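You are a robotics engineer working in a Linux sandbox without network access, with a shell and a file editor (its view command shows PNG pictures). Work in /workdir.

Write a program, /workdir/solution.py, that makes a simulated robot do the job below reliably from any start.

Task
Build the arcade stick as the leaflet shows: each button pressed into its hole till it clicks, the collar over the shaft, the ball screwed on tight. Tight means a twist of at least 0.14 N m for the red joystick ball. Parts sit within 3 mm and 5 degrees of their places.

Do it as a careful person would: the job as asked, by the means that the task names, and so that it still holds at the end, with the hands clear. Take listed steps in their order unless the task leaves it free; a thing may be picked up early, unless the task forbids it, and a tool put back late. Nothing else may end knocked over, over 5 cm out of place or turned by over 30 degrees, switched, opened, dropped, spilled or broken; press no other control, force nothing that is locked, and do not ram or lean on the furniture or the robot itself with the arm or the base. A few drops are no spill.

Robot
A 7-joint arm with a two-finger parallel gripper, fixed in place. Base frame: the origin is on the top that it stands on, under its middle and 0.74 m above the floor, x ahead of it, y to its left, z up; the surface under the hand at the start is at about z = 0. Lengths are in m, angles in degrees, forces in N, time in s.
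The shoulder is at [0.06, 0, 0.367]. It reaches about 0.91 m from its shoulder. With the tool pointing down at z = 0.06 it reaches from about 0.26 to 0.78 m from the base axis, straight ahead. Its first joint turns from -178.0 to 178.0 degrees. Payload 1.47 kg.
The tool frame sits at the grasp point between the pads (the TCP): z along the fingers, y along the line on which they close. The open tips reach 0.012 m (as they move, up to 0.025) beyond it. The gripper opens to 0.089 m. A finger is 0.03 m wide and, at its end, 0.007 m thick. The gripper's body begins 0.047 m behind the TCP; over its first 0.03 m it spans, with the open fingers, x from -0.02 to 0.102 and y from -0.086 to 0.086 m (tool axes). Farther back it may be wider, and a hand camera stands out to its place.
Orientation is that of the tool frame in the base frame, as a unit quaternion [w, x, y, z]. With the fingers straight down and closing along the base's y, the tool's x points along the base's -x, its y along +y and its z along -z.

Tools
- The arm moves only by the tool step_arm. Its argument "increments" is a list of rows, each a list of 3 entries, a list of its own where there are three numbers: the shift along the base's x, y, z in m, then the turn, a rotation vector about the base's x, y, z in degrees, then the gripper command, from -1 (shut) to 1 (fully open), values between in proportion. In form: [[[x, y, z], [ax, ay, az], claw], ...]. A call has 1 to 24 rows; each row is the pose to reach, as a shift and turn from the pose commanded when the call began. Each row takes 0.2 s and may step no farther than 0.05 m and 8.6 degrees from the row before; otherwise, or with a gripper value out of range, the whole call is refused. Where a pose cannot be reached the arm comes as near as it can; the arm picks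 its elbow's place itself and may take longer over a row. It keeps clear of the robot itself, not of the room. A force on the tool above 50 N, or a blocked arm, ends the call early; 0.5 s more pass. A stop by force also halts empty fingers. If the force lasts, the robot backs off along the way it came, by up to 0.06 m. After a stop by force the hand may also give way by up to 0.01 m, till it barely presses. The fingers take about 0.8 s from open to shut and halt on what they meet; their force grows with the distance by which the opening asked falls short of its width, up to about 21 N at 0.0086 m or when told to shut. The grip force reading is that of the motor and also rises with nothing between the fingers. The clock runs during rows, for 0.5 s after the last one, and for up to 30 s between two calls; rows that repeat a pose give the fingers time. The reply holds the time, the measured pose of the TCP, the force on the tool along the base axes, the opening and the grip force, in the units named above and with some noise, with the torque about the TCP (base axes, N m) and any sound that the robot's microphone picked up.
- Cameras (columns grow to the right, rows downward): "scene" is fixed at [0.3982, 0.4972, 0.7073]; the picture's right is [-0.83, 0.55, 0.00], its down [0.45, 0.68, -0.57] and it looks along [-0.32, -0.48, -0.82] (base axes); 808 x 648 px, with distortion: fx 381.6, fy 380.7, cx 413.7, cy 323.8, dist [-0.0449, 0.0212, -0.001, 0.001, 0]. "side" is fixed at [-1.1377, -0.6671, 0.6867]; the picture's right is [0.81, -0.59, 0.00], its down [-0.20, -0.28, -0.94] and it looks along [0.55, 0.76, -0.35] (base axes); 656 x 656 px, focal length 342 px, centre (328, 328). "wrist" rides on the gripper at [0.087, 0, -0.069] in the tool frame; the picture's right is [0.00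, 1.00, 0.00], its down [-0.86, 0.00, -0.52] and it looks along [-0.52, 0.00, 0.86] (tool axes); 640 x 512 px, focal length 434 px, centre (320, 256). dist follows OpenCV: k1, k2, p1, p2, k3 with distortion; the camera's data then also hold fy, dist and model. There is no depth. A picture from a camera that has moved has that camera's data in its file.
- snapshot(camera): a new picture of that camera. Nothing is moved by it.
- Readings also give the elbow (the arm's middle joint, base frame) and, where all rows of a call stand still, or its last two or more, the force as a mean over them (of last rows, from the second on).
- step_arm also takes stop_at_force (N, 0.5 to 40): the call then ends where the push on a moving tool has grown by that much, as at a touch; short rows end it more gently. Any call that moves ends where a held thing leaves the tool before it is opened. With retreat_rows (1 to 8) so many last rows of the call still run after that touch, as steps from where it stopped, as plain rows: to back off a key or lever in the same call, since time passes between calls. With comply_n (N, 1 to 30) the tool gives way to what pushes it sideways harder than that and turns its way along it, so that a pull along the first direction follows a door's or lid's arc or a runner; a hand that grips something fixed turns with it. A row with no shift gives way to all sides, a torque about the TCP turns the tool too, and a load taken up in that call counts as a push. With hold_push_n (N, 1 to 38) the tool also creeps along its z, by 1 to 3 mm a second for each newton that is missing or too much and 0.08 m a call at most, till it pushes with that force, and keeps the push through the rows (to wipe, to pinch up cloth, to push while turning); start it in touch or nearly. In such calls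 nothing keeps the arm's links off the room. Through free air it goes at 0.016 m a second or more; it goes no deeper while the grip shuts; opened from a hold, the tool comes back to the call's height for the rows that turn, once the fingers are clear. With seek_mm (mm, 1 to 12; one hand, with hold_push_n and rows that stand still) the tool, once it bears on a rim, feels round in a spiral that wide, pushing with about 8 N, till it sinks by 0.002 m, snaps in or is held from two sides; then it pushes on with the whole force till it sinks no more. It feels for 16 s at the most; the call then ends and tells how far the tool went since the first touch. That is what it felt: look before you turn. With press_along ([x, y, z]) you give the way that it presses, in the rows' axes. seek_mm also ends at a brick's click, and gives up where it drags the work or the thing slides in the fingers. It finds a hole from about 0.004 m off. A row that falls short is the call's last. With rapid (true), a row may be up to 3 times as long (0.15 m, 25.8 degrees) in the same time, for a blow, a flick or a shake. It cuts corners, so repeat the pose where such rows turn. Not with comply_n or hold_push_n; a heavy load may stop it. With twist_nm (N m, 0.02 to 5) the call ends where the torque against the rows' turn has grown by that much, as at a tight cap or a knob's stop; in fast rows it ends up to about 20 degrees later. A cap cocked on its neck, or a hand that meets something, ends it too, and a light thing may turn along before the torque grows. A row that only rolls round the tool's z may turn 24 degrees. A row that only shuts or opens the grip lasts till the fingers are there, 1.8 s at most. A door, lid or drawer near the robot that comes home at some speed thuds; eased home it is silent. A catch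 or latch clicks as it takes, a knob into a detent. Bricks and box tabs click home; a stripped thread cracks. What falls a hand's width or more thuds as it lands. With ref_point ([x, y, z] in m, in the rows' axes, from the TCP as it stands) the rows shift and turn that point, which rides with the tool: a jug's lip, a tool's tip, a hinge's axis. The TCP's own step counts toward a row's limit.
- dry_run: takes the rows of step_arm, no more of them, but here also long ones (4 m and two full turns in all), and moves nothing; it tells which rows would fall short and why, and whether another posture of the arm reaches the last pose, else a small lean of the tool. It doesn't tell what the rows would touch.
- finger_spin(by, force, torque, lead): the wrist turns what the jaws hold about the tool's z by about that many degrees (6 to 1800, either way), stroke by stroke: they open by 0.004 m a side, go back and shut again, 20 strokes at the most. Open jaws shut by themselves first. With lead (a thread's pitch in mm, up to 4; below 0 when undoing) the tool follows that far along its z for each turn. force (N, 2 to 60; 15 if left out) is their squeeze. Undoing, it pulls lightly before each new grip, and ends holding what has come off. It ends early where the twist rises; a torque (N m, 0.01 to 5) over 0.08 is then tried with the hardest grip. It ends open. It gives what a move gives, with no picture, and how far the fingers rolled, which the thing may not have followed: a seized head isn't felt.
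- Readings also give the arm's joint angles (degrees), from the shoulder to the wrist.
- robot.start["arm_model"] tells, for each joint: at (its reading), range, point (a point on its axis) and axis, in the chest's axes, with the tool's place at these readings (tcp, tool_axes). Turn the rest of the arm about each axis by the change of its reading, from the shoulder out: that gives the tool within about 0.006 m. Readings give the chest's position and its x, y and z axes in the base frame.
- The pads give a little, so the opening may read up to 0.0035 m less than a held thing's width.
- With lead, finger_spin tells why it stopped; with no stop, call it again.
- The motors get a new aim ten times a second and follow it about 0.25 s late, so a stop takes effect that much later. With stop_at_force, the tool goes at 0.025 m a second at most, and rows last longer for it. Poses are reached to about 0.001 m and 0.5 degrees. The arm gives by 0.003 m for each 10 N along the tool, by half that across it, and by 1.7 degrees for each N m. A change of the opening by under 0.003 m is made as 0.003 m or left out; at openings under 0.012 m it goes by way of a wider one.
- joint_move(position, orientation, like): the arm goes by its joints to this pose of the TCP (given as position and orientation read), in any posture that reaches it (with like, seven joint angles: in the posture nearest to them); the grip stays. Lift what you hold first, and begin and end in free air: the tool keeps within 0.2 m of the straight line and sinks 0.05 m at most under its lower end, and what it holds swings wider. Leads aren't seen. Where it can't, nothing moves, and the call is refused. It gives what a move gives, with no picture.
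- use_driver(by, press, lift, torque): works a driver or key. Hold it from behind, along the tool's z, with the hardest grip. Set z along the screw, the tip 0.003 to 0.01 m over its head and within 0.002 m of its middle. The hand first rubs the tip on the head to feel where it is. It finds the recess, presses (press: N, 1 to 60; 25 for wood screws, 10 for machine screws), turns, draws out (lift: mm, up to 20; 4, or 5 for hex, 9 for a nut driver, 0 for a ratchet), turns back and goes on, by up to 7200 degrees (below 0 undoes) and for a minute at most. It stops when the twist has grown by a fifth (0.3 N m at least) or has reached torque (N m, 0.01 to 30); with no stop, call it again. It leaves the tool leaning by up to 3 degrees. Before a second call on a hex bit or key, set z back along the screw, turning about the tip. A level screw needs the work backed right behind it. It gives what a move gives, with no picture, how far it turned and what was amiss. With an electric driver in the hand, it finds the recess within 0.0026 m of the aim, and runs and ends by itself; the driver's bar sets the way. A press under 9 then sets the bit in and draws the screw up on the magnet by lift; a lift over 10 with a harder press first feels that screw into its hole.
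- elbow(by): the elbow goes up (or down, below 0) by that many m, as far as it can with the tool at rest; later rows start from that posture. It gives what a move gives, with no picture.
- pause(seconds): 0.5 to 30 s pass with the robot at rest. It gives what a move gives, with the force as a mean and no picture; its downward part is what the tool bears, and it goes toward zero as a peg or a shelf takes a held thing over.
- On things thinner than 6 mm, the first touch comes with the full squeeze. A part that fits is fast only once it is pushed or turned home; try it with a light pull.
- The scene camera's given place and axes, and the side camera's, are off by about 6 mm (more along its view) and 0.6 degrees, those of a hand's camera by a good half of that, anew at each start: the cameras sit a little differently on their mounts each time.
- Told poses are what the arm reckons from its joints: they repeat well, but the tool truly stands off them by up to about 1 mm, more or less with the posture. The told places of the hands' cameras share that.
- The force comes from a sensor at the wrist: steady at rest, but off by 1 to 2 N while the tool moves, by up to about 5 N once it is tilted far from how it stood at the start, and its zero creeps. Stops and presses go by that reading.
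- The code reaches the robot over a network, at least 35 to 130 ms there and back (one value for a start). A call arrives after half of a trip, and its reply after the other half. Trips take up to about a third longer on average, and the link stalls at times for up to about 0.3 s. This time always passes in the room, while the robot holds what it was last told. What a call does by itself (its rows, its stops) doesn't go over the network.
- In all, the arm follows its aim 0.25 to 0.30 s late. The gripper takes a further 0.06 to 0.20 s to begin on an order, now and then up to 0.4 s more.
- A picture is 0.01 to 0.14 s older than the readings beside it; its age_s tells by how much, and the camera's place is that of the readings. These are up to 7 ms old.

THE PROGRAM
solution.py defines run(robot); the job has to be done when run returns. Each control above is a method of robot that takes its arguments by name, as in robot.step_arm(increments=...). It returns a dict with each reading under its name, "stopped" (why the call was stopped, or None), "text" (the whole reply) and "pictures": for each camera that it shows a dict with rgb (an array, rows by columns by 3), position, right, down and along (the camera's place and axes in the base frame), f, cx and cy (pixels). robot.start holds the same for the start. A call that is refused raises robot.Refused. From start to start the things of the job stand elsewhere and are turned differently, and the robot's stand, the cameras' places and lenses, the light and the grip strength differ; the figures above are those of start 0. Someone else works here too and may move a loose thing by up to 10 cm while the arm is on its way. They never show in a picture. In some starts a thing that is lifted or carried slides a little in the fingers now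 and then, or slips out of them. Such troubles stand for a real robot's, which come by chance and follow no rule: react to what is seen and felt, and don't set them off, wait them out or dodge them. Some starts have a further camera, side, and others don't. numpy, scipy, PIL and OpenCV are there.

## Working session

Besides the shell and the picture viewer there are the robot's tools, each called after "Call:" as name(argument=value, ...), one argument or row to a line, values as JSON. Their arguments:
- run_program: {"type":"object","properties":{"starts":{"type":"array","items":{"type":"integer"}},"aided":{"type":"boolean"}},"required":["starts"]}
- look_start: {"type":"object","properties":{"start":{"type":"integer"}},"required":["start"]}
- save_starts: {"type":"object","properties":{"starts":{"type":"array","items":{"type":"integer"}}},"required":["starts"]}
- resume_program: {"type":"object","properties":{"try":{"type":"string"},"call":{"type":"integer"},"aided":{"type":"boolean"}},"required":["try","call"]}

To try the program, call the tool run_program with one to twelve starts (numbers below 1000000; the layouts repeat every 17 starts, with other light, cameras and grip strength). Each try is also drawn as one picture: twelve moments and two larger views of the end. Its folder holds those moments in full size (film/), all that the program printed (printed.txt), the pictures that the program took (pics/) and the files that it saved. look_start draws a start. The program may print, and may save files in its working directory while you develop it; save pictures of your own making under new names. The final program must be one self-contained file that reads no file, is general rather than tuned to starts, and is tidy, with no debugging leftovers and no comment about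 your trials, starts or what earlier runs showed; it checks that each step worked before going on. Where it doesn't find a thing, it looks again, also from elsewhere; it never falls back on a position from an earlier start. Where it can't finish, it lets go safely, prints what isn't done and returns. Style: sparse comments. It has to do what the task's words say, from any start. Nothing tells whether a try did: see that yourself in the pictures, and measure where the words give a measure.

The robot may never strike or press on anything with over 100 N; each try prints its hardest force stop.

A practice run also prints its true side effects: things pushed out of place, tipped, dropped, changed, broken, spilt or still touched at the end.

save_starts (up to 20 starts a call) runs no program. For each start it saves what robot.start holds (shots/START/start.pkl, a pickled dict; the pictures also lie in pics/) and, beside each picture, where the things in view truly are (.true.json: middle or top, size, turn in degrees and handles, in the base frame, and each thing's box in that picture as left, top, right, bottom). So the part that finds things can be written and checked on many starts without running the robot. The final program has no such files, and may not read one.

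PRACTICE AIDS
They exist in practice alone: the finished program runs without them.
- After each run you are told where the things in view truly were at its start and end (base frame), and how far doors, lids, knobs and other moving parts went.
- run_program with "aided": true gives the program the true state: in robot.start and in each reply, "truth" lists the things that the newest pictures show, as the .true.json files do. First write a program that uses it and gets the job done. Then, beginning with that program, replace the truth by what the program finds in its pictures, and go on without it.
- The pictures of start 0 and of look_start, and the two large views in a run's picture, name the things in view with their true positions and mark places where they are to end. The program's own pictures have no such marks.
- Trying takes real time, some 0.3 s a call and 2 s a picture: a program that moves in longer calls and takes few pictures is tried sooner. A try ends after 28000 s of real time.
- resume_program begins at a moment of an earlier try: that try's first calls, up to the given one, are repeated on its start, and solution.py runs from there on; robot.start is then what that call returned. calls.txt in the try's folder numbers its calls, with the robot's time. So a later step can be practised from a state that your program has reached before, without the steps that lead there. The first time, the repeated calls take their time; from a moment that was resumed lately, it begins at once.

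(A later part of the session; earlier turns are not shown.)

```bash
cd /workdir && cat src/h_bench.py src/i_job.py src/z_trace.py
```

```text
HIGH = 0.31
CRUISE = 0.15
SURE = 0.6


class Bench:
    """What is known of the table, and the hand's ways over it."""

    def __init__(self, robot):
        self.robot, self.arm = robot, Arm(robot)
        self.fix = np.zeros(6)
        self.case = self.leaflet = self.held = None
        self.parts, self.hints, self.tidy = [], [], []
        self.seated, self.fitted = [], []

    def scene(self):
        return View(self.robot.snapshot(camera="scene")["pictures"]["scene"])

    def look(self):
        arm = self.arm
        view = View(self.robot.snapshot(camera="wrist")["pictures"]["wrist"], self.fix)
        side, tip = arm.width / 2, np.interp(arm.width, [0.035, 0.05, 0.07, OPEN], [TIP, 0.0225, 0.0185, 0.012])
        for sign in (-1, 1):
            for sections in (((tip + 0.001, 0.014, 0.009), (tip - 0.03, 0.017, 0.017)),
                             ((tip - 0.025, 0.018, 0.022), (tip - 0.06, 0.022, 0.045))):
                corners = [(x * a, sign * (side + b), z) for z, x, y in sections for a in (-1, 1) for b in (0, y)]
                view.hide(arm.position + np.array(corners) @ arm.axes.T)
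        return view

    def on_case(self, place, z):
        return to_base(self.case, [*place, z])

    def room(self, points):
        """How far points are from the leaflet, the robot's plate and its column."""
        x, y, z = np.moveaxis(points, -1, 0)
        gaps = [np.maximum.reduce([abs(x + 0.003) - 0.143, abs(y - 0.05) - 0.18, z - 0.102]), radius_of(points) - 0.065]
        if self.leaflet is not None:
            u, v, _ = np.moveaxis(to_local(self.leaflet, points), -1, 0)
            front = z * np.cos(LEAFLET_SLOPE) - v * np.sin(LEAFLET_SLOPE)
            gaps.append(np.maximum.reduce([abs(u) - LEAFLET_HALF, front, z - 0.27, v - 0.3]))
        return np.minimum.reduce(gaps)

    def hand(self, stance, opening):
        return stance[:3] + hand_points(opening) @ tool_axes(stance).T

    def cost(self, stance, opening, posture, others):
        """Grows as the hand nears something, hangs over unknown ground or winds up its wrist."""
        points = self.hand(stance, opening)
        local = to_local(self.case, points)
        beside = (abs(local[:, :2]) - CASE_HALF).max(1)
        gaps = [np.maximum(beside, points[:, 2] - PANEL - 0.009), points[:, 2]]
        tops = [(self.on_case(SHAFT, 0.11 if "ball" in self.fitted else SHAFT_TOP), 0.018)]
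        for top, radius in tops + [(middle(part) + 0.018 * UP, SHAPES[part.kind].radius) for part in others]:
            gaps.append(np.maximum(np.linalg.norm((points - top)[:, :2], axis=1) - radius, points[:, 2] - top[2]))
        stray = np.min([beside] + [np.linalg.norm((points - spot)[:, :2], axis=1) for spot in self.tidy], axis=0)
        wrist = (posture.like[6] - np.degrees(stance[3])) / 150
        return (4 * max(0, 1 - self.room(points).min() / 0.03) ** 2 + sum(2 * max(0, 1 - g.min() / 0.008) ** 2 for g in gaps)
                + 8 * np.max(np.clip(stray - 0.06, 0, 0.06) * (points[:, 2] < 0.125)) + 0.3 * wrist ** 4)

    def options(self, point, offset, opening, tilt=(0, 0), others=()):
        """Stances that bring an offset to a point, as (cost, posture, stance), for each posture."""
        found = []
        for posture in POSTURES:
            for swing in np.radians(np.arange(posture.swings[0], posture.swings[1] + 1, 10)):
                stance = stance_for(point, np.array(offset), swing, tilt)
                least, most = reach(stance, posture)
                if least <= radius_of(stance) <= most:
                    found.append((self.cost(stance, opening, posture, others), posture, stance))
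        return found

    def route(self, goal):
        """Up, across and down, high enough to clear the leaflet and far enough from the base."""
        arm = self.arm
        tall = 0.11 if "ball" in self.fitted else SHAFT_TOP
        lowest = tall + 0.012 + (TIP if self.held is None else max(TIP, self.held.foot[2]))
        opening = max(arm.width, arm.opening)
        wanted = min(0.015, *(self.room(self.hand(s, opening)).min() - 0.003 for s in (arm.stance, goal)))
        for z in [*np.arange(lowest, HIGH, 0.04), HIGH]:
            corners = [arm.stance, *(at_height(s, max(z, s[2])) for s in (arm.stance, goal)), goal]
            legs = [[in_reach(s, arm.posture) for s in resample(pair, 0.012)] for pair in zip(corners, corners[1:])
                    if np.linalg.norm(pair[1] - pair[0]) > 0.003]
            if all(self.room(self.hand(s, opening)).min() > wanted for leg in legs for s in leg):
                break
        return [*legs[:-1], [*legs[-1][:-1], goal]] if legs else [[goal]]

    def move(self, legs):
        if not self.arm.follow(legs, 0.04 if self.held is None else 0.028):
            raise Setback(f"the hand didn't get there ({self.arm.stopped})")

    def change_posture(self, posture):
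        arm = self.arm
        while arm.posture is not posture:
            step = posture if PLAIN in (posture, arm.posture) else PLAIN
            side = sum(step.swings) + sum(arm.posture.swings)
            bearings = azimuth(arm.position) + np.radians(np.arange(-60, 61, 15))
            spots = [np.r_[SHOULDER + [0.27 * np.cos(a), 0.27 * np.sin(a), 0.23], np.sign(side) * np.pi / 2, 0, 0]
                     for a in bearings if abs(a) < 2]
            spot = max(spots, key=lambda s: min(self.room(s[:3]), 0.2) - 0.1 * np.linalg.norm(s[:3] - arm.position))
            self.move(self.route(spot))
            arm.jump(spot, step)
            if arm.posture is not step:
                raise Setback("the arm took another posture")

    def approach(self, options, height):
        """Goes to a height above the best of the options that the arm can take, and returns that stance."""
        arm = self.arm

        def effort(option):
            cost, posture, stance = option
            return cost + (0.04 * abs(stance[3] - arm.swing) if posture is arm.posture else 0.6)

        options = sorted(options, key=effort)
        options = [option for option in options if option[0] < options[0][0] + 4]
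        for posture in dict.fromkeys(option[1] for option in options):
            self.change_posture(posture)
            for _, _, stance in [option for option in options if option[1] is posture][:8]:
                above = at_height(stance, max(height, stance[2]))
                while above[2] > stance[2] + 0.004 and reach(above, posture)[0] > radius_of(above):
                    above[2] -= 0.004
                legs = self.route(above)
                if arm.can_follow([*sum(legs, []), stance]):
                    self.move(legs)
                    return stance
        raise Setback("the place is out of reach")

    def view_of(self, point, height, swings=None):
        """A wrist picture of a point from about this height."""
        options = []
        for posture in POSTURES if height < 0.2 else [PLAIN]:
            for swing in swings or range(posture.swings[0], posture.swings[1] + 1, 15):
                stance = in_reach(np.r_[point[:2], height, np.radians(swing), 0, 0], posture)
                x, y, z = (point - stance[:3]) @ tool_axes(stance) - [0.087, 0, -0.069]
                aside = np.hypot(np.arctan2(-x, z) - 0.42, 0.7 * y / np.hypot(x, z))
                options.append((self.cost(stance, OPEN, posture, []) + 8 * aside ** 2, posture, stance))
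        self.approach(options, height)
        return self.look()

    def find_case(self, view):
        """Looks for the case where it was, then anywhere in the picture."""
        for guess in (lambda: self.case, lambda: search_case(view)[0]):
            pose, _, share = fit_case([view], guess(), self.seated)
            if share > 0.5:
                self.case = pose
                return True
        return False

    def survey(self):
        """Finds the case and the leaflet, and learns how the hand camera sits on its mount."""
        arm = self.arm
        if arm.posture is None:
            arm.follow([[at_height(at_radius(arm.stance, 0.33), max(arm.position[2], 0.33))]])
        scene = self.scene()
        pose, score = search_case(scene)
        bearings = [azimuth(pose), 0.0, 0.7, -0.7, 1.4, -1.4]
        spots = [SHOULDER + [0.34 * np.cos(a), 0.34 * np.sin(a), PANEL] for a in bearings]
        self.case = pose
        if arm.posture is None:
            arm.jump(np.r_[spots[0][:2], 0.33, np.sign(arm.swing) * np.pi / 2, 0, 0], PLAIN)
        for spot in [self.on_case((0, 0), PANEL)] * int(score > 0.7) + spots:
            views = []
            for swing in np.sign(arm.swing) * np.array([90, -90]):
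                views.append(self.view_of(spot, HIGH, [swing]))
            if not any([self.find_case(view) for view in views]):
                continue
            self.leaflet, score = search_leaflet([self.scene(), *views], self.case)
            if score < 0.3:
                self.leaflet = np.r_[self.on_case((0, CASE_HALF[1] + 0.02), 0)[:2], self.case[2]]
            views += [self.view_of(self.on_case(place, PANEL), 0.17) for place in (SHAFT, HOLES[2][1])]
            pose, fix, share = fit_case(views, self.case, self.seated, self.fix)
            if share > 0.4:
                self.case, self.fix = pose, fix
                for view in views[:2]:
                    self.add_hints(view)
                return
        raise Setback("the case is nowhere to be seen")

    def loose_blobs(self, view, centre, half):
        """Spots of colour that are neither printed on the leaflet nor already built in."""
        u, w = np.array([[-1, 1, 1, -1], [0, 0, 1, 1]])
        board = to_base(self.leaflet, on_leaflet(u * (LEAFLET_HALF + 0.005), w * (LEAFLET_SLANT + 0.01) - 0.005))
        rim = np.concatenate([np.linspace(board[i - 1], board[i], 30) for i in range(4)])
        rim = rim[(rim - view.eye) @ view.axes[:, 2] > 0.05]
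        if len(rim) > 2:
            view.hide(rim)
        built = [(HOLES[i][0], HOLES[i][1]) for i in self.seated] + [("green", hole[1]) for hole in HOLES]
        built += [(SHAPES[kind].colour, SHAFT) for kind in self.fitted]
        return [(colour, pixel, contrast) for colour, pixel, contrast in blobs(view, centre, half)
                if all(np.linalg.norm(view.on_level(pixel, PANEL + 0.003)[0] - self.on_case(place, PANEL)) > 0.018
                       for own, place in built if own == colour)]

    def add_hints(self, view):
        for colour, pixel, contrast in self.loose_blobs(view, self.case, 0.6):
            spot = view.on_level(pixel, 0.022)[0]
            odds = contrast - max(0, np.linalg.norm(spot[:2] - self.case[:2]) - 0.35)
            if 0.12 < radius_of(spot) < 0.85 and odds > 0:
                self.hints.append((odds * (0.3 if over_case(self.case, spot, 0.02) else 1), colour, spot))

    def scan(self, view):
        """Renews the list of loose parts from a near view."""
        def shown(point):
            return view.sees(view.project(point + 0.02 * circle(1, 0, 6)[:, 0])).all() and view.scale(point) > 1100

        found = [identify(view, colour, pixel, self.case) for colour, pixel, _ in
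                 self.loose_blobs(view, self.arm.position, 0.3) if view.scale(view.on_level(pixel, 0.022)[0]) > 1100]
        found = [part for part in found if part.share > SURE]
        self.parts = found + [old for old in self.parts if not shown(middle(old)) and
                              all(np.linalg.norm(middle(old) - middle(new)) > 0.025 for new in found)]
        self.hints = [hint for hint in self.hints if not shown(hint[2])]
        self.tidy += [part.foot for part in found if abs(part.foot[2] - TRAY) < 0.0025]

    def find(self, kind):
        """The loose parts of a kind, looking for them in ever more places."""
        near = [(-0.26, 0), (0.26, 0), (0, 0)]
        wide = [(x, y) for y in (-0.17, 0.08) for x in (-0.2, 0.2, 0, -0.4, 0.4)]
        for places in ([], near, wide):
            if places:
                self.add_hints(self.scene())
            for place in [None, *places]:
                if place:
                    self.scan(self.view_of(self.on_case(place, TRAY), 0.19))
                for _ in range(3):
                    hints = [hint for hint in self.hints if hint[1] == SHAPES[kind].colour]
                    if hints and not any(part.kind == kind for part in self.parts):
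                        best = max(hints, key=lambda hint: hint[0])
                        self.hints = [hint for hint in self.hints if hint is not best]
                        self.scan(self.view_of(best[2], 0.19))
                parts = [part for part in self.parts if part.kind == kind]
                if parts:
                    return parts
        raise Setback(f"the {kind} part is nowhere to be seen")


# Height on the part at which it is held, how far beyond the TCP, and the width there.
GRIPS = {kind: (0.0235, 0.016, 2 * shape.radius) for kind, shape in SHAPES.items()}
GRIPS.update(collar=(0.0125, 0.0205, 0.018), ball=(0.016, 0.017, 0.035))
BUTTON_TOP = PANEL - FLANGE + 0.031
TWIST = 0.2


class Builder(Bench):
    def pick(self, kind, goal):
        """Takes a part in a way that also suits setting it down with its foot at goal."""
        arm = self.arm
        height, depth, width = GRIPS[kind]
        opening = width + 0.016
        part = min(self.find(kind), key=lambda part: radius_of(part.foot))
        point, others = part.foot + height * UP, [other for other in self.parts if other is not part]
        tilt = (np.clip(radius_of(point) - 0.69, 0, 0.1) / 0.24 - 0.14 * (min(radius_of(point), radius_of(goal)) < 0.17), 0)
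        onward = self.options(goal + height * UP, [0, 0, depth], width, tilt)
        options = []
        for cost, posture, stance in self.options(point, [0, 0, depth], opening, tilt, others):
            then = [later + (0.04 * abs(end[3] - stance[3]) if way is posture else 3) for later, way, end in onward]
            options.append((cost + min(then, default=0), posture, stance))
        arm.opening = opening
        stance = self.approach(options, 0.12)

        def aim(view):
            seen = fit_part(view, part, (0.004, 0.002, 1e-4))
            if seen.share < 0.45:
                self.parts = others
                self.scan(view)
                raise Setback(f"the {kind} part isn't where it was")
            level = min((0.0, TRAY, PANEL), key=lambda z: abs(z - seen.foot[2]))
            if abs(level - seen.foot[2]) < 0.0025:
                seen = fit_part(view, seen._replace(foot=np.r_[seen.foot[:2], level]), (0.004, 1e-5, 1e-4), 0.003)
            return seen, stance_for(seen.foot + height * UP, [0, 0, depth], stance[3], tilt)

        part, stance = aim(self.look())
        self.move([[at_height(stance, part.foot[2] + 0.04 + TIP)]])
        if not arm.follow([[stance]], 0.01, stop_at_force=6):
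            raise Setback("the fingers met something")
        part, stance = aim(self.look())
        if np.linalg.norm(stance[:3] - arm.position) > 0.0006:
            self.move([[stance]])
        foot, axis = (part.foot - arm.position) @ arm.axes, UP @ arm.axes
        arm.grip(0.0)
        self.parts, self.held = others, Part(kind, foot * [1, 0, 1], axis, 1.0)
        if abs(arm.width - width + 0.0005) > 0.003:
            raise Setback(f"the {kind} part isn't properly in the fingers")
        if not arm.shift(0.015 * UP, 0.005):
            raise Setback(f"the {kind} part didn't come up")

    def see_held(self, view):
        """Measures how the part sits in the fingers, and hides it from the view."""
        arm, held = self.arm, self.held
        was = held._replace(foot=arm.position + arm.axes @ held.foot, axis=arm.axes @ held.axis)
        part = fit_part(view, was, (0.001, 0.0003, 0.005), 0.002)
        slid = fit_part(view, was, (0.004, 0.004, 0.2 if SHAPES[held.kind].rings else 1e-4))
        if slid.share > part.share + 0.15 or np.linalg.norm(slid.foot - part.foot) > 0.002:
            part = max(part, slid, key=lambda fit: fit.share)
        if part.share < 0.3 or arm.width < GRIPS[held.kind][2] - 0.005:
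            raise Setback(f"the {held.kind} part isn't in the fingers as it was")
        self.held = part._replace(foot=(part.foot - arm.position) @ arm.axes, axis=part.axis @ arm.axes)
        view.hide(part.foot + 1.05 * surface(SHAPES[held.kind]) @ turn(lean(part.axis)).T)

    def upright(self):
        """The tilt of the tool that stands the held part upright."""
        tilt = lean(FLIP @ self.held.axis)
        return tilt[1], -tilt[0]

    def hover(self, place, level):
        """Brings the held part's foot just above a place on the case, by what the camera sees of both."""
        arm = self.arm
        options = self.options(self.on_case(place, level), self.held.foot, arm.width, self.upright())
        swing = self.approach(options, SHAFT_TOP + 0.012 + self.held.foot[2])[3]
        for _ in range(5):
            view, expected = self.look(), self.on_case(place, level)
            self.see_held(view)
            if not self.find_case(view):
                self.survey()
            if np.linalg.norm(self.on_case(place, level) - expected) > 0.01:
                raise Setback("the case has moved")
            goal = stance_for(self.on_case(place, level + 0.004), self.held.foot, swing, self.upright())
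            close = np.linalg.norm(goal[:3] - arm.position) < 0.0015
            if not close or np.linalg.norm((goal[:3] - arm.position)[:2]) > 0.0002:
                self.move([[at_height(goal, max(goal[2], arm.position[2]))], [goal]][bool(close):])
            if close:
                return
        raise Setback("the part can't be lined up")

    def foot_height(self):
        return (self.arm.position + self.arm.axes @ self.held.foot)[2]

    def lower_onto(self, level, depth, enough):
        """Lowers the held part into a hole or over the shaft, feeling round for it if it bears on the rim."""
        arm = self.arm
        arm.shift((level - depth - self.foot_height()) * UP, 0.003, stop_at_force=5)
        if self.foot_height() > level - enough:
            arm.read(self.robot.step_arm(increments=[arm.row(np.zeros(3))] * 2, hold_push_n=6, seek_mm=3,
                                         press_along=[0, 0, -1]))
        if self.foot_height() > level - enough:
            raise Setback(f"the {self.held.kind} part doesn't go in")

    def let_go(self):
        self.arm.grip(max(self.arm.width, GRIPS[self.held.kind][2]) + 0.009)
        self.held = None

    def press(self, index):
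        """Presses a button that lies in its hole with the shut fingertips, till it clicks."""
        arm = self.arm
        top = self.on_case(HOLES[index][1], BUTTON_TOP)
        above = stance_for(top + 0.008 * UP, [0, 0, TIP], arm.swing, (min(arm.stance[4], 0), 0))
        self.move([[above]])
        arm.grip(0.0)
        arm.heard = ""
        arm.shift(-0.015 * UP, 0.0015, stop_at_force=32)
        depth = top[2] - (arm.position + TIP * arm.axes[:, 2])[2]
        arm.shift(0.018 * UP, 0.006)
        if "snap" not in arm.heard and "click" not in arm.heard and depth < -0.0008:
            raise Setback("the button didn't click")

    def fit_button(self, index):
        colour, place, _ = HOLES[index]
        if self.held is None:
            self.pick(colour, self.on_case(place, PANEL))
        self.hover(place, PANEL)
        self.lower_onto(PANEL, 0.005, 0.0025)
        self.let_go()
        self.press(index)
        self.seated.append(index)

    def fit_collar(self):
        if self.held is None:
            self.pick("collar", self.on_case(SHAFT, SHAFT_TOP))
        self.hover(SHAFT, SHAFT_TOP)
        self.lower_onto(SHAFT_TOP, SHAFT_TOP - PANEL - 0.001, 0.012)
        self.let_go()
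        self.fitted.append("collar")

    def fit_ball(self):
        arm = self.arm
        if self.held is None:
            self.pick("ball", self.on_case(SHAFT, SHAFT_TOP))
        self.hover(SHAFT, SHAFT_TOP + 0.002)
        arm.shift(-0.009 * UP, 0.001, stop_at_force=4)
        self.held = None
        for _ in range(5):
            arm.read(self.robot.finger_spin(by=1080, force=20, torque=TWIST, lead=1.0))
            if arm.stopped:
                break
        arm.opening = 0.05
        self.fitted.append("ball")

    def recover(self):
        arm = self.arm
        if self.held is not None and arm.width < GRIPS[self.held.kind][2] - 0.005:
            self.held = None
        arm.shift(0.02 * UP)

    def steps(self):
        for colours in (("white",), ("yellow",), ("red",), ("blue",), ("green",)):
            holes = [i for i, hole in enumerate(HOLES) if hole[0] in colours]
            for i in sorted(holes, key=lambda i: radius_of(self.on_case(HOLES[i][1], 0))):
                yield f"{HOLES[i][0]} button", lambda: self.fit_button(i)
        yield "collar", self.fit_collar
        yield "ball", self.fit_ball


def run(robot):
    builder = Builder(robot)
    builder.survey()
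    for name, step in builder.steps():
        for _ in range(3):
            try:
                step()
                print(name, "done")
                break
            except Setback as setback:
                print(f"{name}: {setback}")
                builder.recover()
        else:
            print("not done:", name)
            return
    builder.move([[at_height(builder.arm.stance, 0.2)]])


# ---- development trace ----
import pickle as _pickle, time as _time, traceback as _tb
_out = open('trace.txt', 'w', buffering=1)
_meta = []
np.set_printoptions(precision=1, suppress=True, linewidth=250)
def _log(*a): print(*a, file=_out)
_KNOWN = ('time','position','orientation','ft_force','wrist_torque','grip_width','finger_force','joint angles','elbow','chest position','chest axes','mean force','joints allow')
class _Robot:
    def __init__(s, r): s._r = r; s.start = r.start; s.Refused = r.Refused; s.n = 0; s.truth = None
    def __getattr__(s, name):
        f = getattr(s._r, name)
        def call(**kw):
            s.n += 1
            try: r = f(**kw)
            except s._r.Refused as e:
                _log(s.n, name, 'REFUSED', e); raise
            opts = {k: v for k, v in kw.items() if k not in ('increments', 'position', 'orientation', 'like')}
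            if name == 'snapshot':
                pic = r['pictures'][kw['camera']]; b = _state.get('b')
                _meta.append(dict(n=s.n, cam=kw['camera'], pic={k: v for k, v in pic.items() if k != 'rgb'}, truth=r.get('truth'), sum=int(pic['rgb'].sum()),
                    state=None if b is None else dict(fix=b.fix, case=b.case, leaflet=b.leaflet, held=None if b.held is None else tuple(b.held), seated=list(b.seated), fitted=list(b.fitted), position=b.arm.position, axes=b.arm.axes, width=b.arm.width)))
                s.truth = r.get('truth'); _log(s.n, 'snap', kw['camera'], '#%d' % (len(_meta) - 1))
            elif name == 'dry_run':
                if 'every' not in r['text']: _log(s.n, 'dry', r['text'][:200])
            else:
                extra = [l for l in r['text'].split('\n') if not l.startswith(_KNOWN)]
                _log(s.n, name[:5], len(kw.get('increments', [])), opts or '', 't=%.1f' % r['time'], np.array(r['position']) * 1000, 'F', np.array(r['ft_force']), 'Tz', r['wrist_torque'][2], 'w=%.1f' % (r['grip_width'] * 1000), 'J', [int(j) for j in r['joint angles']], r['stopped'] or '', extra or '')
            return r
        return call
_state = {}
def _wrap(name, show):
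    f = globals()[name]
    def g(*a, **k):
        r = f(*a, **k); _log('     ', name, show(r, a)); return r
    globals()[name] = g
_wrap('fit_case', lambda r, a: (len(a[0]), r[0][:2] * 1000, round(np.degrees(r[0][2]), 2), None if r[1] is None else r[1] * 1000, round(r[2], 2)))
_wrap('search_case', lambda r, a: (r[0][:2] * 1000, round(np.degrees(r[0][2])), round(r[1], 2)))
_wrap('search_leaflet', lambda r, a: (r[0][:2] * 1000, round(np.degrees(r[0][2])), round(r[1], 2)))
_wrap('fit_part', lambda r, a: f'{r.kind} {r.foot * 1000} {np.degrees(lean(r.axis))[:2]} {r.share:.2f} {a[2]}')
def _method(cls, name):
    f = getattr(cls, name)
    def g(self, *a, **k):
        _state['b'] = self
        _log('>>', name, *[x for x in a if isinstance(x, (str, int, float, tuple))])
        try: r = f(self, *a, **k)
        except Setback as e:
            _log('!!', name, e); raise
        if name == 'approach': _log('      stance', r[:3] * 1000, np.degrees(r[3:]), 'r=%.3f' % radius_of(r), 'best cost %.2f' % min(o[0] for o in a[0]), 'room %.3f' % self.room(self.hand(r, self.arm.opening)).min())
        if name == 'see_held': _log('      held', self.held.foot * 1000, np.degrees(self.upright()))
        return r
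    setattr(Builder, name, g)
for _n in ('survey', 'approach', 'pick', 'hover', 'see_held', 'lower_onto', 'press', 'recover', 'find', 'scan', 'stand_up', 'tighten', 'inspect'):
    if hasattr(Builder, _n): _method(Builder, _n)
_run = run
def run(robot):
    t = _time.time(); c = _time.process_time()
    try: _run(_Robot(robot))
    except Exception:
        _log(_tb.format_exc()); print(_tb.format_exc()[-700:])
    _pickle.dump(_meta, open('meta.pkl', 'wb'))
    print('real %.0f s, cpu %.0f s' % (_time.time() - t, _time.process_time() - c))
```

```bash
cd /workdir && ls runs runs/008* && cut -c1-210 runs/008_start2/trace.txt | grep -v 'fit_part.* 0\.[0-3][0-9] (0.006' | sed -n 135,330p
```

```text
runs:
002_start9
003_start9
004_start2
005_start9
006_start2
007_start9
008_start2
008_start9

runs/008_start2:
calls.txt
film
film.png
meta.pkl
pics
printed.txt
solution.py
trace.txt

runs/008_start9:
calls.txt
film
film.png
meta.pkl
pics
printed.txt
solution.py
trace.txt
>> see_held
      fit_part yellow [307.  -64.   52.6] [ 0.1 -0.1] 0.65 (0.001, 0.0003, 0.005)
      fit_part yellow [306.4 -64.5  52.7] [ 0.1 -0.1] 0.00 (0.004, 0.004, 0.2)
      held [-0.2  0.5 39.5] [ 0.1 -0.3]
      fit_case (1, array([265.7,   3.5]), np.float64(256.55), None, 0.9)
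67 step_ 2  t=91.8 [306.3 -64.5  92.1] F [-0.5  0.2  0.2] Tz 0.0 w=27.6 J [13, 19, -38, 144, -146, -22, -9]  ['stops so far: 1, the hardest at 52 N']
>> lower_onto 0.049 0.005 0.0025
68 step_ 4 {'stop_at_force': 5} t=93.2 [307.2 -64.3  83.5] F [-0.6 -0.2  0.5] Tz 0.0 w=27.6 J [10, 20, -35, 145, -144, -21, -12]  ['stops so far: 1, the hardest at 52 N']
69 step_ 1  t=94.4 [307.2 -64.4  83.5] F [-0.2  0.3  0.6] Tz 0.0 w=37.2 J [10, 20, -35, 145, -144, -21, -12]  ['stops so far: 1, the hardest at 52 N']
>> press 1
70 step_ 2  t=95.5 [306.7 -64.2  90.5] F [-0.4  0.   0.3] Tz 0.0 w=37.2 J [14, 19, -38, 144, -146, -22, -8]  ['stops so far: 1, the hardest at 52 N']
71 step_ 1  t=96.7 [306.8 -64.3  90.4] F [-0.5 -0.1  0. ] Tz 0.0 w=0.0 J [15, 20, -38, 144, -146, -23, -8]  ['stops so far: 1, the hardest at 52 N']
72 step_ 11 {'stop_at_force': 32} t=99.5 [307.4 -63.7  81.8] F [-2.8  0.2 21.4] Tz 0.02 w=0.0 J [12, 21, -36, 144, -144, -21, -10]  ['heard: snap', 'stops so far: 1, the hardest at 52 N']
73 step_ 4  t=101.0 [307.  -63.7  93.7] F [-0.5  0.1  0.2] Tz 0.0 w=0.0 J [16, 20, -39, 144, -147, -23, -7]  ['stops so far: 1, the hardest at 52 N']
>> pick red
>> find red
>> approach 0.12
75 step_ 12  t=104.2 [261.3 254.9 119.8] F [-0.4 -0.4  0.7] Tz 0.01 w=49.6 J [98, 27, -48, 130, -154, -30, 49]  ['stops so far: 1, the hardest at 52 N']
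      stance [262.  254.9  44.4] [109.6  -8.    0. ] r=0.325 best cost 0.57 room 0.040
76 snap wrist #18
      fit_part red [264.3 254.4   5.1] [ 0. -0.] 0.80 (0.004, 0.002, 0.0001)
      fit_part red [264.3 254.4   5. ] [ 0. -0.] 0.76 (0.004, 1e-05, 0.0001)
77 step_ 3  t=105.7 [262.7 255.2  69.1] F [-0.4 -0.3  0.3] Tz 0.01 w=49.6 J [88, 32, -39, 131, -147, -23, 42]  ['stops so far: 1, the hardest at 52 N']
78 step_ 4 {'stop_at_force': 6} t=107.5 [262.5 255.   45. ] F [-0.4  0.   0.5] Tz 0.01 w=49.6 J [83, 35, -34, 130, -144, -19, 39]  ['stops so far: 1, the hardest at 52 N']
79 snap wrist #19
      fit_part red [264.3 254.1   4.9] [ 0. -0.] 0.77 (0.004, 0.002, 0.0001)
      fit_part red [264.2 254.2   5. ] [ 0. -0.] 0.77 (0.004, 1e-05, 0.0001)
80 step_ 2  t=108.8 [262.1 255.   44.2] F [-0.4 -0.2  0.4] Tz 0.01 w=49.6 J [83, 36, -34, 130, -143, -20, 40]  ['stops so far: 1, the hardest at 52 N']
81 step_ 1  t=110.0 [261.9 255.1  44.6] F [-0.6 -0.1  1.4] Tz 0.01 w=33.6 J [83, 36, -34, 130, -143, -20, 40]  ['stops so far: 1, the hardest at 52 N']
82 step_ 4  t=111.5 [262.2 254.7  59.4] F [-0.4 -0.3  0. ] Tz 0.01 w=33.6 J [86, 34, -37, 130, -145, -22, 41]  ['stops so far: 1, the hardest at 52 N']
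>> hover (0.012, -0.05) 0.049
>> approach 0.1331411785777878
84 step_ 22  t=116.7 [215.5   5.  120.6] F [-0.4 -0.3 -0.3] Tz 0.0 w=33.6 J [85, 24, -90, 160, -140, -31, 96]  ['stops so far: 1, the hardest at 52 N']
85 step_ 1  t=117.6 [216.    5.  120.7] F [ 0.  -0.2  0.1] Tz -0.01 w=33.6 J [85, 24, -90, 160, -140, -31, 96]  ['stops so far: 1, the hardest at 52 N']
      stance [216.1   4.8  88.2] [39.5 -7.8  0.2] r=0.156 best cost 0.54 room 0.036
86 snap wrist #20
>> see_held
      fit_part red [214.5   4.1  81.3] [-0.  -0.1] 0.48 (0.001, 0.0003, 0.005)
      fit_part red [213.9   0.9  75.1] [-7.5 -5. ] 0.10 (0.004, 0.004, 0.2)
      held [ 3.6 -0.2 39.2] [-7.8  0.3]
      fit_case (1, array([265.9,   3.4]), np.float64(256.56), None, 0.81)
87 step_ 5  t=119.6 [215.7   4.2  92.9] F [0.1 0.1 0.6] Tz 0.0 w=33.6 J [69, 24, -76, 161, -133, -25, 88]  ['stops so far: 1, the hardest at 52 N']
88 snap wrist #21
>> see_held
      fit_part red [214.4   3.6  53.4] [-0.2 -0.1] 0.54 (0.001, 0.0003, 0.005)
      fit_part red [214.2   3.3  53.5] [-0.1 -0.1] 0.00 (0.004, 0.004, 0.2)
      held [ 4.  -0.3 39.4] [-7.7  0.4]
      fit_case (1, array([266.1,   3.5]), np.float64(256.57), None, 0.93)
89 step_ 2  t=121.0 [215.6   4.1  91.9] F [0.  0.  0.5] Tz 0.0 w=33.6 J [69, 24, -75, 161, -133, -25, 88]  ['stops so far: 1, the hardest at 52 N']
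>> lower_onto 0.049 0.005 0.0025
90 step_ 4 {'stop_at_force': 5} t=122.5 [216.    4.5  83.6] F [-0.9  0.  -0.4] Tz 0.0 w=33.6 J [64, 24, -71, 161, -130, -23, 85]  ['stops so far: 1, the hardest at 52 N']
91 step_ 1  t=123.5 [216.1   4.5  83.6] F [-0.1  0.1  0.3] Tz 0.0 w=43.2 J [64, 24, -71, 161, -130, -23, 85]  ['stops so far: 1, the hardest at 52 N']
>> press 3
92 step_ 2  t=124.5 [217.1   5.4  89.9] F [0.1 0.2 0.2] Tz 0.0 w=43.2 J [68, 24, -74, 161, -132, -25, 88]  ['stops so far: 1, the hardest at 52 N']
93 step_ 1  t=126.0 [217.    5.2  89.8] F [ 0.1 -0.5  0.2] Tz -0.01 w=0.0 J [68, 24, -74, 161, -132, -25, 88]  ['stops so far: 1, the hardest at 52 N']
94 step_ 11 {'stop_at_force': 32} t=128.9 [217.4   4.9  82.4] F [ 0.  -0.5  1.5] Tz 0.0 w=0.0 J [63, 24, -70, 161, -129, -23, 84] stopped in row 11: the force on the tool changed by as much as was asked; the co
95 step_ 4  t=130.3 [216.9   4.7 100.1] F [-0.1  0.2  0.2] Tz 0.01 w=0.0 J [73, 24, -79, 161, -135, -27, 90]  ['stops so far: 1, the hardest at 52 N']
>> pick red
>> find red
>> approach 0.19
97 step_ 17  t=134.5 [375.9 326.2 189.8] F [-0.1 -0.2  0.3] Tz 0.0 w=0.0 J [77, 43, -50, 95, -142, -59, 59]  ['stops so far: 1, the hardest at 52 N']
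      stance [375.8 325.6 190. ] [90.  0.  0.] r=0.454 best cost 0.04 room 0.126
98 snap wrist #22
>> scan
      fit_part collar [374.3 252.7   5.8] [-0. -0.] 1.00 (0.006, 0.003, 0.0001)
      fit_part red [265.7 326.6   5.2] [ 0. -0.] 0.93 (0.006, 0.003, 0.0001)
      fit_part ball [263.3 322.8  -0.7] [0. 0.] 0.94 (0.006, 0.003, 0.0001)
      fit_part ball [376.3 323.8   3.6] [0. 0.] 1.00 (0.006, 0.003, 0.0001)
      fit_part blue [319.3 252.9   4.6] [ 0. -0.] 1.00 (0.006, 0.003, 0.0001)
      fit_part blue [320.7 325.5   5.2] [ 0. -0.] 1.00 (0.006, 0.003, 0.0001)
>> approach 0.12
100 step_ 12  t=139.1 [265.5 326.6 120.7] F [-0.3 -0.2  0.4] Tz 0.0 w=49.6 J [77, 32, -27, 114, -157, -38, -1]  ['stops so far: 1, the hardest at 52 N']
      stance [265.7 326.6  44.7] [160.   0.   0.] r=0.386 best cost 0.27 room 0.039
101 snap wrist #23
      fit_part red [265.6 326.3   5.1] [-0. -0.] 1.00 (0.004, 0.002, 0.0001)
      fit_part red [265.6 326.4   5. ] [-0. -0.] 1.00 (0.004, 1e-05, 0.0001)
102 step_ 3  t=140.6 [266.3 326.   68.7] F [-0.2  0.1  0.1] Tz 0.0 w=49.6 J [73, 39, -23, 113, -153, -33, -5]  ['stops so far: 1, the hardest at 52 N']
103 step_ 4 {'stop_at_force': 6} t=142.4 [264.9 326.8  45.3] F [-0.4  0.1  0.3] Tz 0.0 w=49.6 J [72, 42, -21, 112, -151, -30, -7]  ['stops so far: 1, the hardest at 52 N']
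104 snap wrist #24
      fit_part red [265.6 326.4   4.9] [ 0. -0.] 0.84 (0.004, 0.002, 0.0001)
      fit_part red [265.5 326.3   5. ] [ 0. -0.] 0.84 (0.004, 1e-05, 0.0001)
105 step_ 2  t=143.6 [266.2 326.5  44. ] F [-0.3  0.  -0.1] Tz 0.0 w=49.6 J [71, 41, -21, 113, -151, -30, -7]  ['stops so far: 1, the hardest at 52 N']
106 step_ 1  t=144.9 [266.2 326.5  44.1] F [-0.3  0.1  0.5] Tz 0.0 w=33.6 J [71, 41, -21, 113, -151, -30, -7]  ['stops so far: 1, the hardest at 52 N']
107 step_ 4  t=146.3 [266.3 326.4  59.6] F [-0.1  0.2  0. ] Tz 0.0 w=33.6 J [72, 39, -22, 113, -151, -31, -6]  ['stops so far: 1, the hardest at 52 N']
>> hover (0.056, 0.004) 0.049
>> approach 0.13299984134965664
109 step_ 22  t=151.5 [257.  -52.9 132.3] F [-0.3 -0.2  0. ] Tz 0.0 w=33.6 J [56, 8, -77, 153, -161, -25, 36]  ['stops so far: 1, the hardest at 52 N']
      stance [256.9 -52.6  88. ] [120.2  -0.1  -0.3] r=0.204 best cost 0.21 room 0.060
110 snap wrist #25
>> see_held
      fit_part red [257.  -51.3  93.2] [-0.4  0.3] 0.22 (0.001, 0.0003, 0.005)
      fit_part red [256.8 -52.4  93.3] [-0.3  0.3] 0.00 (0.004, 0.004, 0.2)
!! see_held the red part isn't in the fingers as it was
!! hover the red part isn't in the fingers as it was
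>> recover
111 step_ 3  t=152.9 [256.9 -52.8 153.3] F [-0.2  0.  -0.1] Tz 0.0 w=33.6 J [86, 6, -106, 152, -167, -29, 43]  ['stops so far: 1, the hardest at 52 N']
>> hover (0.056, 0.004) 0.049
>> approach 0.13299984134965664
113 step_ 2  t=154.2 [256.9 -52.8 132.3] F [-0.3  0.3  0.1] Tz 0.0 w=33.6 J [55, 6, -77, 153, -162, -25, 37]  ['stops so far: 1, the hardest at 52 N']
      stance [256.9 -52.6  88. ] [120.2  -0.1  -0.3] r=0.204 best cost 0.21 room 0.060
114 snap wrist #26
>> see_held
      fit_part red [257.3 -51.2  93.2] [ 0.2 -0.2] 0.38 (0.001, 0.0003, 0.005)
      fit_part red [257.1 -51.9  93.3] [ 0.3 -0.3] 0.00 (0.004, 0.004, 0.2)
      held [ 1.4  0.3 39.1] [-0.  -0.4]
      fit_case (1, array([265.8,   3.3]), np.float64(256.64), None, 0.93)
115 step_ 5  t=156.2 [256.2 -53.6  92.3] F [-0.7  0.3 -0.1] Tz 0.0 w=33.6 J [27, 14, -54, 156, -140, -18, 9]  ['stops so far: 1, the hardest at 52 N']
116 snap wrist #27
>> see_held
      fit_part red [256.5 -51.9  53.1] [-0.   0.1] 0.75 (0.001, 0.0003, 0.005)
      fit_part red [256.4 -52.1  53.2] [-0.   0.1] 0.00 (0.004, 0.004, 0.2)
      held [ 1.6  0.5 39.2] [-0.  -0.4]
      fit_case (1, array([266. ,   3.3]), np.float64(256.57), None, 0.86)
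117 step_ 2  t=157.7 [256.2 -53.6  92.3] F [-0.4  0.3 -0.2] Tz 0.0 w=33.6 J [27, 14, -54, 156, -140, -18, 10]  ['stops so far: 1, the hardest at 52 N']
>> lower_onto 0.049 0.005 0.0025
118 step_ 5 {'stop_at_force': 5} t=159.3 [257.  -53.7  82.7] F [-0.6  0.4  0. ] Tz 0.0 w=33.6 J [20, 15, -49, 157, -135, -17, 4]  ['stops so far: 1, the hardest at 52 N']
119 step_ 1  t=160.5 [257.1 -53.7  82.8] F [-0.6  0.   0.3] Tz 0.0 w=43.2 J [20, 15, -49, 157, -135, -17, 4]  ['stops so far: 1, the hardest at 52 N']
>> press 2
120 step_ 2  t=161.5 [256.6 -52.7  90.4] F [-0.5  0.   0.2] Tz 0.0 w=43.2 J [26, 14, -53, 156, -139, -18, 8]  ['stops so far: 1, the hardest at 52 N']
121 step_ 1  t=163.0 [255.5 -52.6  90.2] F [-0.2  0.2  0. ] Tz 0.0 w=0.0 J [26, 15, -54, 156, -140, -19, 9]  ['stops so far: 1, the hardest at 52 N']
122 step_ 11 {'stop_at_force': 32} t=165.8 [256.8 -53.3  82.5] F [-0.7 -0.2  2.8] Tz -0.02 w=0.0 J [21, 16, -49, 156, -135, -17, 4] stopped in row 11: the force on the tool changed by as much as was asked; the 
123 step_ 4  t=167.2 [256.7 -52.8 100.1] F [-0.2  0.  -0.1] Tz 0.0 w=0.0 J [32, 14, -59, 155, -144, -20, 14]  ['stops so far: 1, the hardest at 52 N']
>> pick blue
>> find blue
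>> approach 0.12
125 step_ 12  t=170.5 [317.5 254.6 119.4] F [-0.3 -0.3  0.4] Tz 0.01 w=49.6 J [90, 36, -52, 121, -145, -37, 51]  ['stops so far: 1, the hardest at 52 N']
      stance [317.5 254.2  44. ] [99.7 -8.   0. ] r=0.362 best cost 0.52 room 0.080
126 snap wrist #28
      fit_part blue [319.6 253.2   5.1] [0. 0.] 0.76 (0.004, 0.002, 0.0001)
      fit_part blue [319.6 253.2   5. ] [-0.  0.] 0.72 (0.004, 1e-05, 0.0001)
127 step_ 3  t=172.0 [317.4 253.3  69.6] F [-0.6 -0.3  0.2] Tz 0.01 w=49.6 J [82, 40, -43, 121, -141, -31, 49]  ['stops so far: 1, the hardest at 52 N']
128 step_ 4 {'stop_at_force': 6} t=173.8 [318.2 255.   44.4] F [-0.6  0.3  0.3] Tz 0.0 w=49.6 J [79, 43, -40, 121, -138, -28, 46]  ['stops so far: 1, the hardest at 52 N']
129 snap wrist #29
      fit_part blue [319.7 253.1   4.5] [-0.  0.] 0.93 (0.004, 0.002, 0.0001)
      fit_part blue [319.2 253.4   5. ] [-0.  0.] 0.93 (0.004, 1e-05, 0.0001)
130 step_ 2  t=175.1 [317.2 255.1  44.7] F [-0.6 -0.1  0.3] Tz 0.01 w=49.6 J [80, 43, -40, 121, -138, -28, 47]  ['stops so far: 1, the hardest at 52 N']
131 step_ 1  t=176.5 [317.3 255.2  44.7] F [-0.4  0.1  0.4] Tz 0.01 w=33.2 J [80, 43, -40, 121, -138, -28, 47]  ['stops so far: 1, the hardest at 52 N']
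132 step_ 4  t=178.0 [317.5 255.1  59.8] F [-0.5 -0.1  0.1] Tz 0.0 w=33.2 J [82, 42, -43, 121, -139, -30, 48]  ['stops so far: 1, the hardest at 52 N']
>> hover (0.1, -0.042) 0.049
>> approach 0.1336634882659337
134 step_ 22  t=183.2 [215.6 -89.6 133.1] F [-0.1 -0.1  0. ] Tz 0.0 w=33.2 J [57, 26, -92, 156, -144, -33, 83]  ['stops so far: 1, the hardest at 52 N']
135 step_ 2  t=184.2 [203.8 -82.8 121.3] F [-0.2 -0.1  0.1] Tz 0.0 w=33.2 J [57, 24, -91, 159, -142, -29, 81]  ['stops so far: 1, the hardest at 52 N']
      stance [204.1 -82.8  88.7] [59.2 -8.4 -0.2] r=0.166 best cost 0.41 room 0.030
136 snap wrist #30
>> see_held
      fit_part blue [201.7 -83.7  81.5] [ 0.2 -0.2] 0.56 (0.001, 0.0003, 0.005)
      fit_part blue [201.7 -84.1  81.6] [ 0.2 -0.2] 0.00 (0.004, 0.004, 0.2)
      held [ 3.4 -0.4 39.7] [-8.4 -0.2]
      fit_case (1, array([265.9,   3.3]), np.float64(256.52), None, 0.96)
137 step_ 5  t=186.2 [204.3 -82.9  93. ] F [-0.3  0.2 -0.2] Tz 0.01 w=33.2 J [43, 24, -76, 160, -135, -23, 76]  ['stops so far: 1, the hardest at 52 N']
138 snap wrist #31
>> see_held
      fit_part blue [201.9 -83.9  53.1] [-0.2 -0.1] 0.61 (0.001, 0.0003, 0.005)
      fit_part blue [202.1 -84.   53.3] [-0.2 -0.1] 0.00 (0.004, 0.004, 0.2)
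      held [ 3.3 -0.6 39.8] [-8.4 -0.2]
      fit_case (1, array([265.8,   3.3]), np.float64(256.53), None, 0.99)
139 step_ 2  t=187.6 [204.1 -84.3  93. ] F [0.  0.1 0. ] Tz 0.0 w=33.2 J [41, 25, -75, 160, -135, -24, 75]  ['stops so far: 1, the hardest at 52 N']
>> lower_onto 0.049 0.005 0.0025
140 step_ 5 {'stop_at_force': 5} t=189.2 [204.3 -83.8  83.6] F [ 0.1 -0.2 -0.2] Tz 0.0 w=33.2 J [36, 25, -71, 160, -132, -22, 72]  ['stops so far: 1, the hardest at 52 N']
141 step_ 1  t=190.2 [204.3 -83.8  83.5] F [-0.2 -0.2  0.1] Tz 0.0 w=42.8 J [36, 25, -71, 160, -132, -22, 72]  ['stops so far: 1, the hardest at 52 N']
>> press 5
142 step_ 2  t=191.3 [205.4 -82.5  90.5] F [-0.1  0.  -0.2] Tz 0.0 w=43.2 J [41, 25, -75, 160, -134, -24, 75]  ['stops so far: 1, the hardest at 52 N']
143 step_ 1  t=192.7 [205.4 -82.5  90.4] F [-0.3 -0.1  0. ] Tz 0.0 w=0.0 J [41, 25, -75, 160, -134, -24, 75]  ['stops so far: 1, the hardest at 52 N']
144 step_ 11 {'stop_at_force': 32} t=195.6 [205.5 -82.9  82.8] F [-0.3 -0.7  1.7] Tz 0.0 w=0.0 J [36, 25, -70, 160, -131, -22, 72] stopped in row 11: the force on the tool changed by as much as was asked; the c
145 step_ 4  t=197.0 [205.2 -82.7 100.2] F [-0.2  0.1  0. ] Tz 0.0 w=0.0 J [46, 25, -80, 160, -136, -26, 77]  ['stops so far: 1, the hardest at 52 N']
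>> pick blue
>> find blue
>> approach 0.12
147 step_ 21  t=202.1 [320.1 325.7 119.9] F [-0.4  0.2 -0.1] Tz 0.0 w=50.0 J [81, 42, -44, 107, -140, -46, 44]  ['stops so far: 1, the hardest at 52 N']
      stance [320.7 325.5  44.7] [100.   0.   0.] r=0.417 best cost 0.25 room 0.109
148 snap wrist #32
      fit_part blue [320.7 325.5   5.4] [-0.  0.] 0.69 (0.004, 0.002, 0.0001)
      fit_part blue [320.9 325.5   5. ] [-0.  0.] 0.69 (0.004, 1e-05, 0.0001)
149 step_ 3  t=203.6 [321.5 325.5  69.8] F [-0.3  0.3  0. ] Tz 0.0 w=50.0 J [77, 47, -39, 107, -135, -41, 40]  ['stops so far: 1, the hardest at 52 N']
150 step_ 4 {'stop_at_force': 6} t=205.5 [321.6 325.   44.2] F [-0.4  0.2  0.2] Tz 0.0 w=50.0 J [74, 50, -35, 106, -135, -39, 41]  ['stops so far: 1, the hardest at 52 N']
151 snap wrist #33
      fit_part blue [320.7 325.4   4.7] [-0. -0.] 0.84 (0.004, 0.002, 0.0001)
      fit_part blue [320.5 325.5   5. ] [-0. -0.] 0.84 (0.004, 1e-05, 0.0001)
152 step_ 2  t=206.8 [320.  325.8  44.3] F [-0.4  0.   0.2] Tz -0.01 w=50.0 J [75, 49, -35, 107, -134, -38, 40]  ['stops so far: 1, the hardest at 52 N']
153 step_ 1  t=208.0 [320.1 325.7  44.3] F [-0.3  0.3  0.4] Tz 0.0 w=33.6 J [75, 49, -35, 107, -134, -38, 40]  ['stops so far: 1, the hardest at 52 N']
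154 step_ 4  t=209.4 [319.7 325.8  60. ] F [-0.5 -0.1 -0.1] Tz 0.0 w=33.6 J [76, 47, -37, 107, -136, -39, 41]  ['stops so far: 1, the hardest at 52 N']
>> hover (0.012, -0.006) 0.049
>> approach 0.13330170769085783
156 step_ 20  t=214.2 [256.6  -6.4 129.3] F [-0.4  0.1 -0.1] Tz 0.0 w=33.6 J [77, 11, -89, 156, -153, -25, 46]  ['stops so far: 1, the hardest at 52 N']
      stance [257.   -6.4  88.3] [99.8 -0.2 -0.2] r=0.197 best cost 0.15 room 0.059
157 snap wrist #34
>> see_held
      fit_part blue [257.2  -6.8  90. ] [-0.1 -0.1] 0.86 (0.001, 0.0003, 0.005)
      fit_part blue [256.5  -6.9  89.4] [0.4 1.4] 0.86 (0.004, 0.004, 0.2)
      held [-0.2  0.3 39.3] [-0.2 -0.3]
      fit_case (1, array([265.7,   3.5]), np.float64(256.55), None, 0.75)
158 step_ 5  t=216.3 [257.3  -7.3  92.1] F [-0.5  0.  -0.1] Tz 0.0 w=33.6 J [45, 14, -61, 158, -136, -19, 25]  ['stops so far: 1, the hardest at 52 N']
159 snap wrist #35
>> see_held
      fit_part blue [257.7  -7.5  52.8] [0.1 0.2] 0.86 (0.001, 0.0003, 0.005)
      fit_part blue [256.9  -7.6  52.4] [0.4 1.8] 0.86 (0.004, 0.004, 0.2)
```

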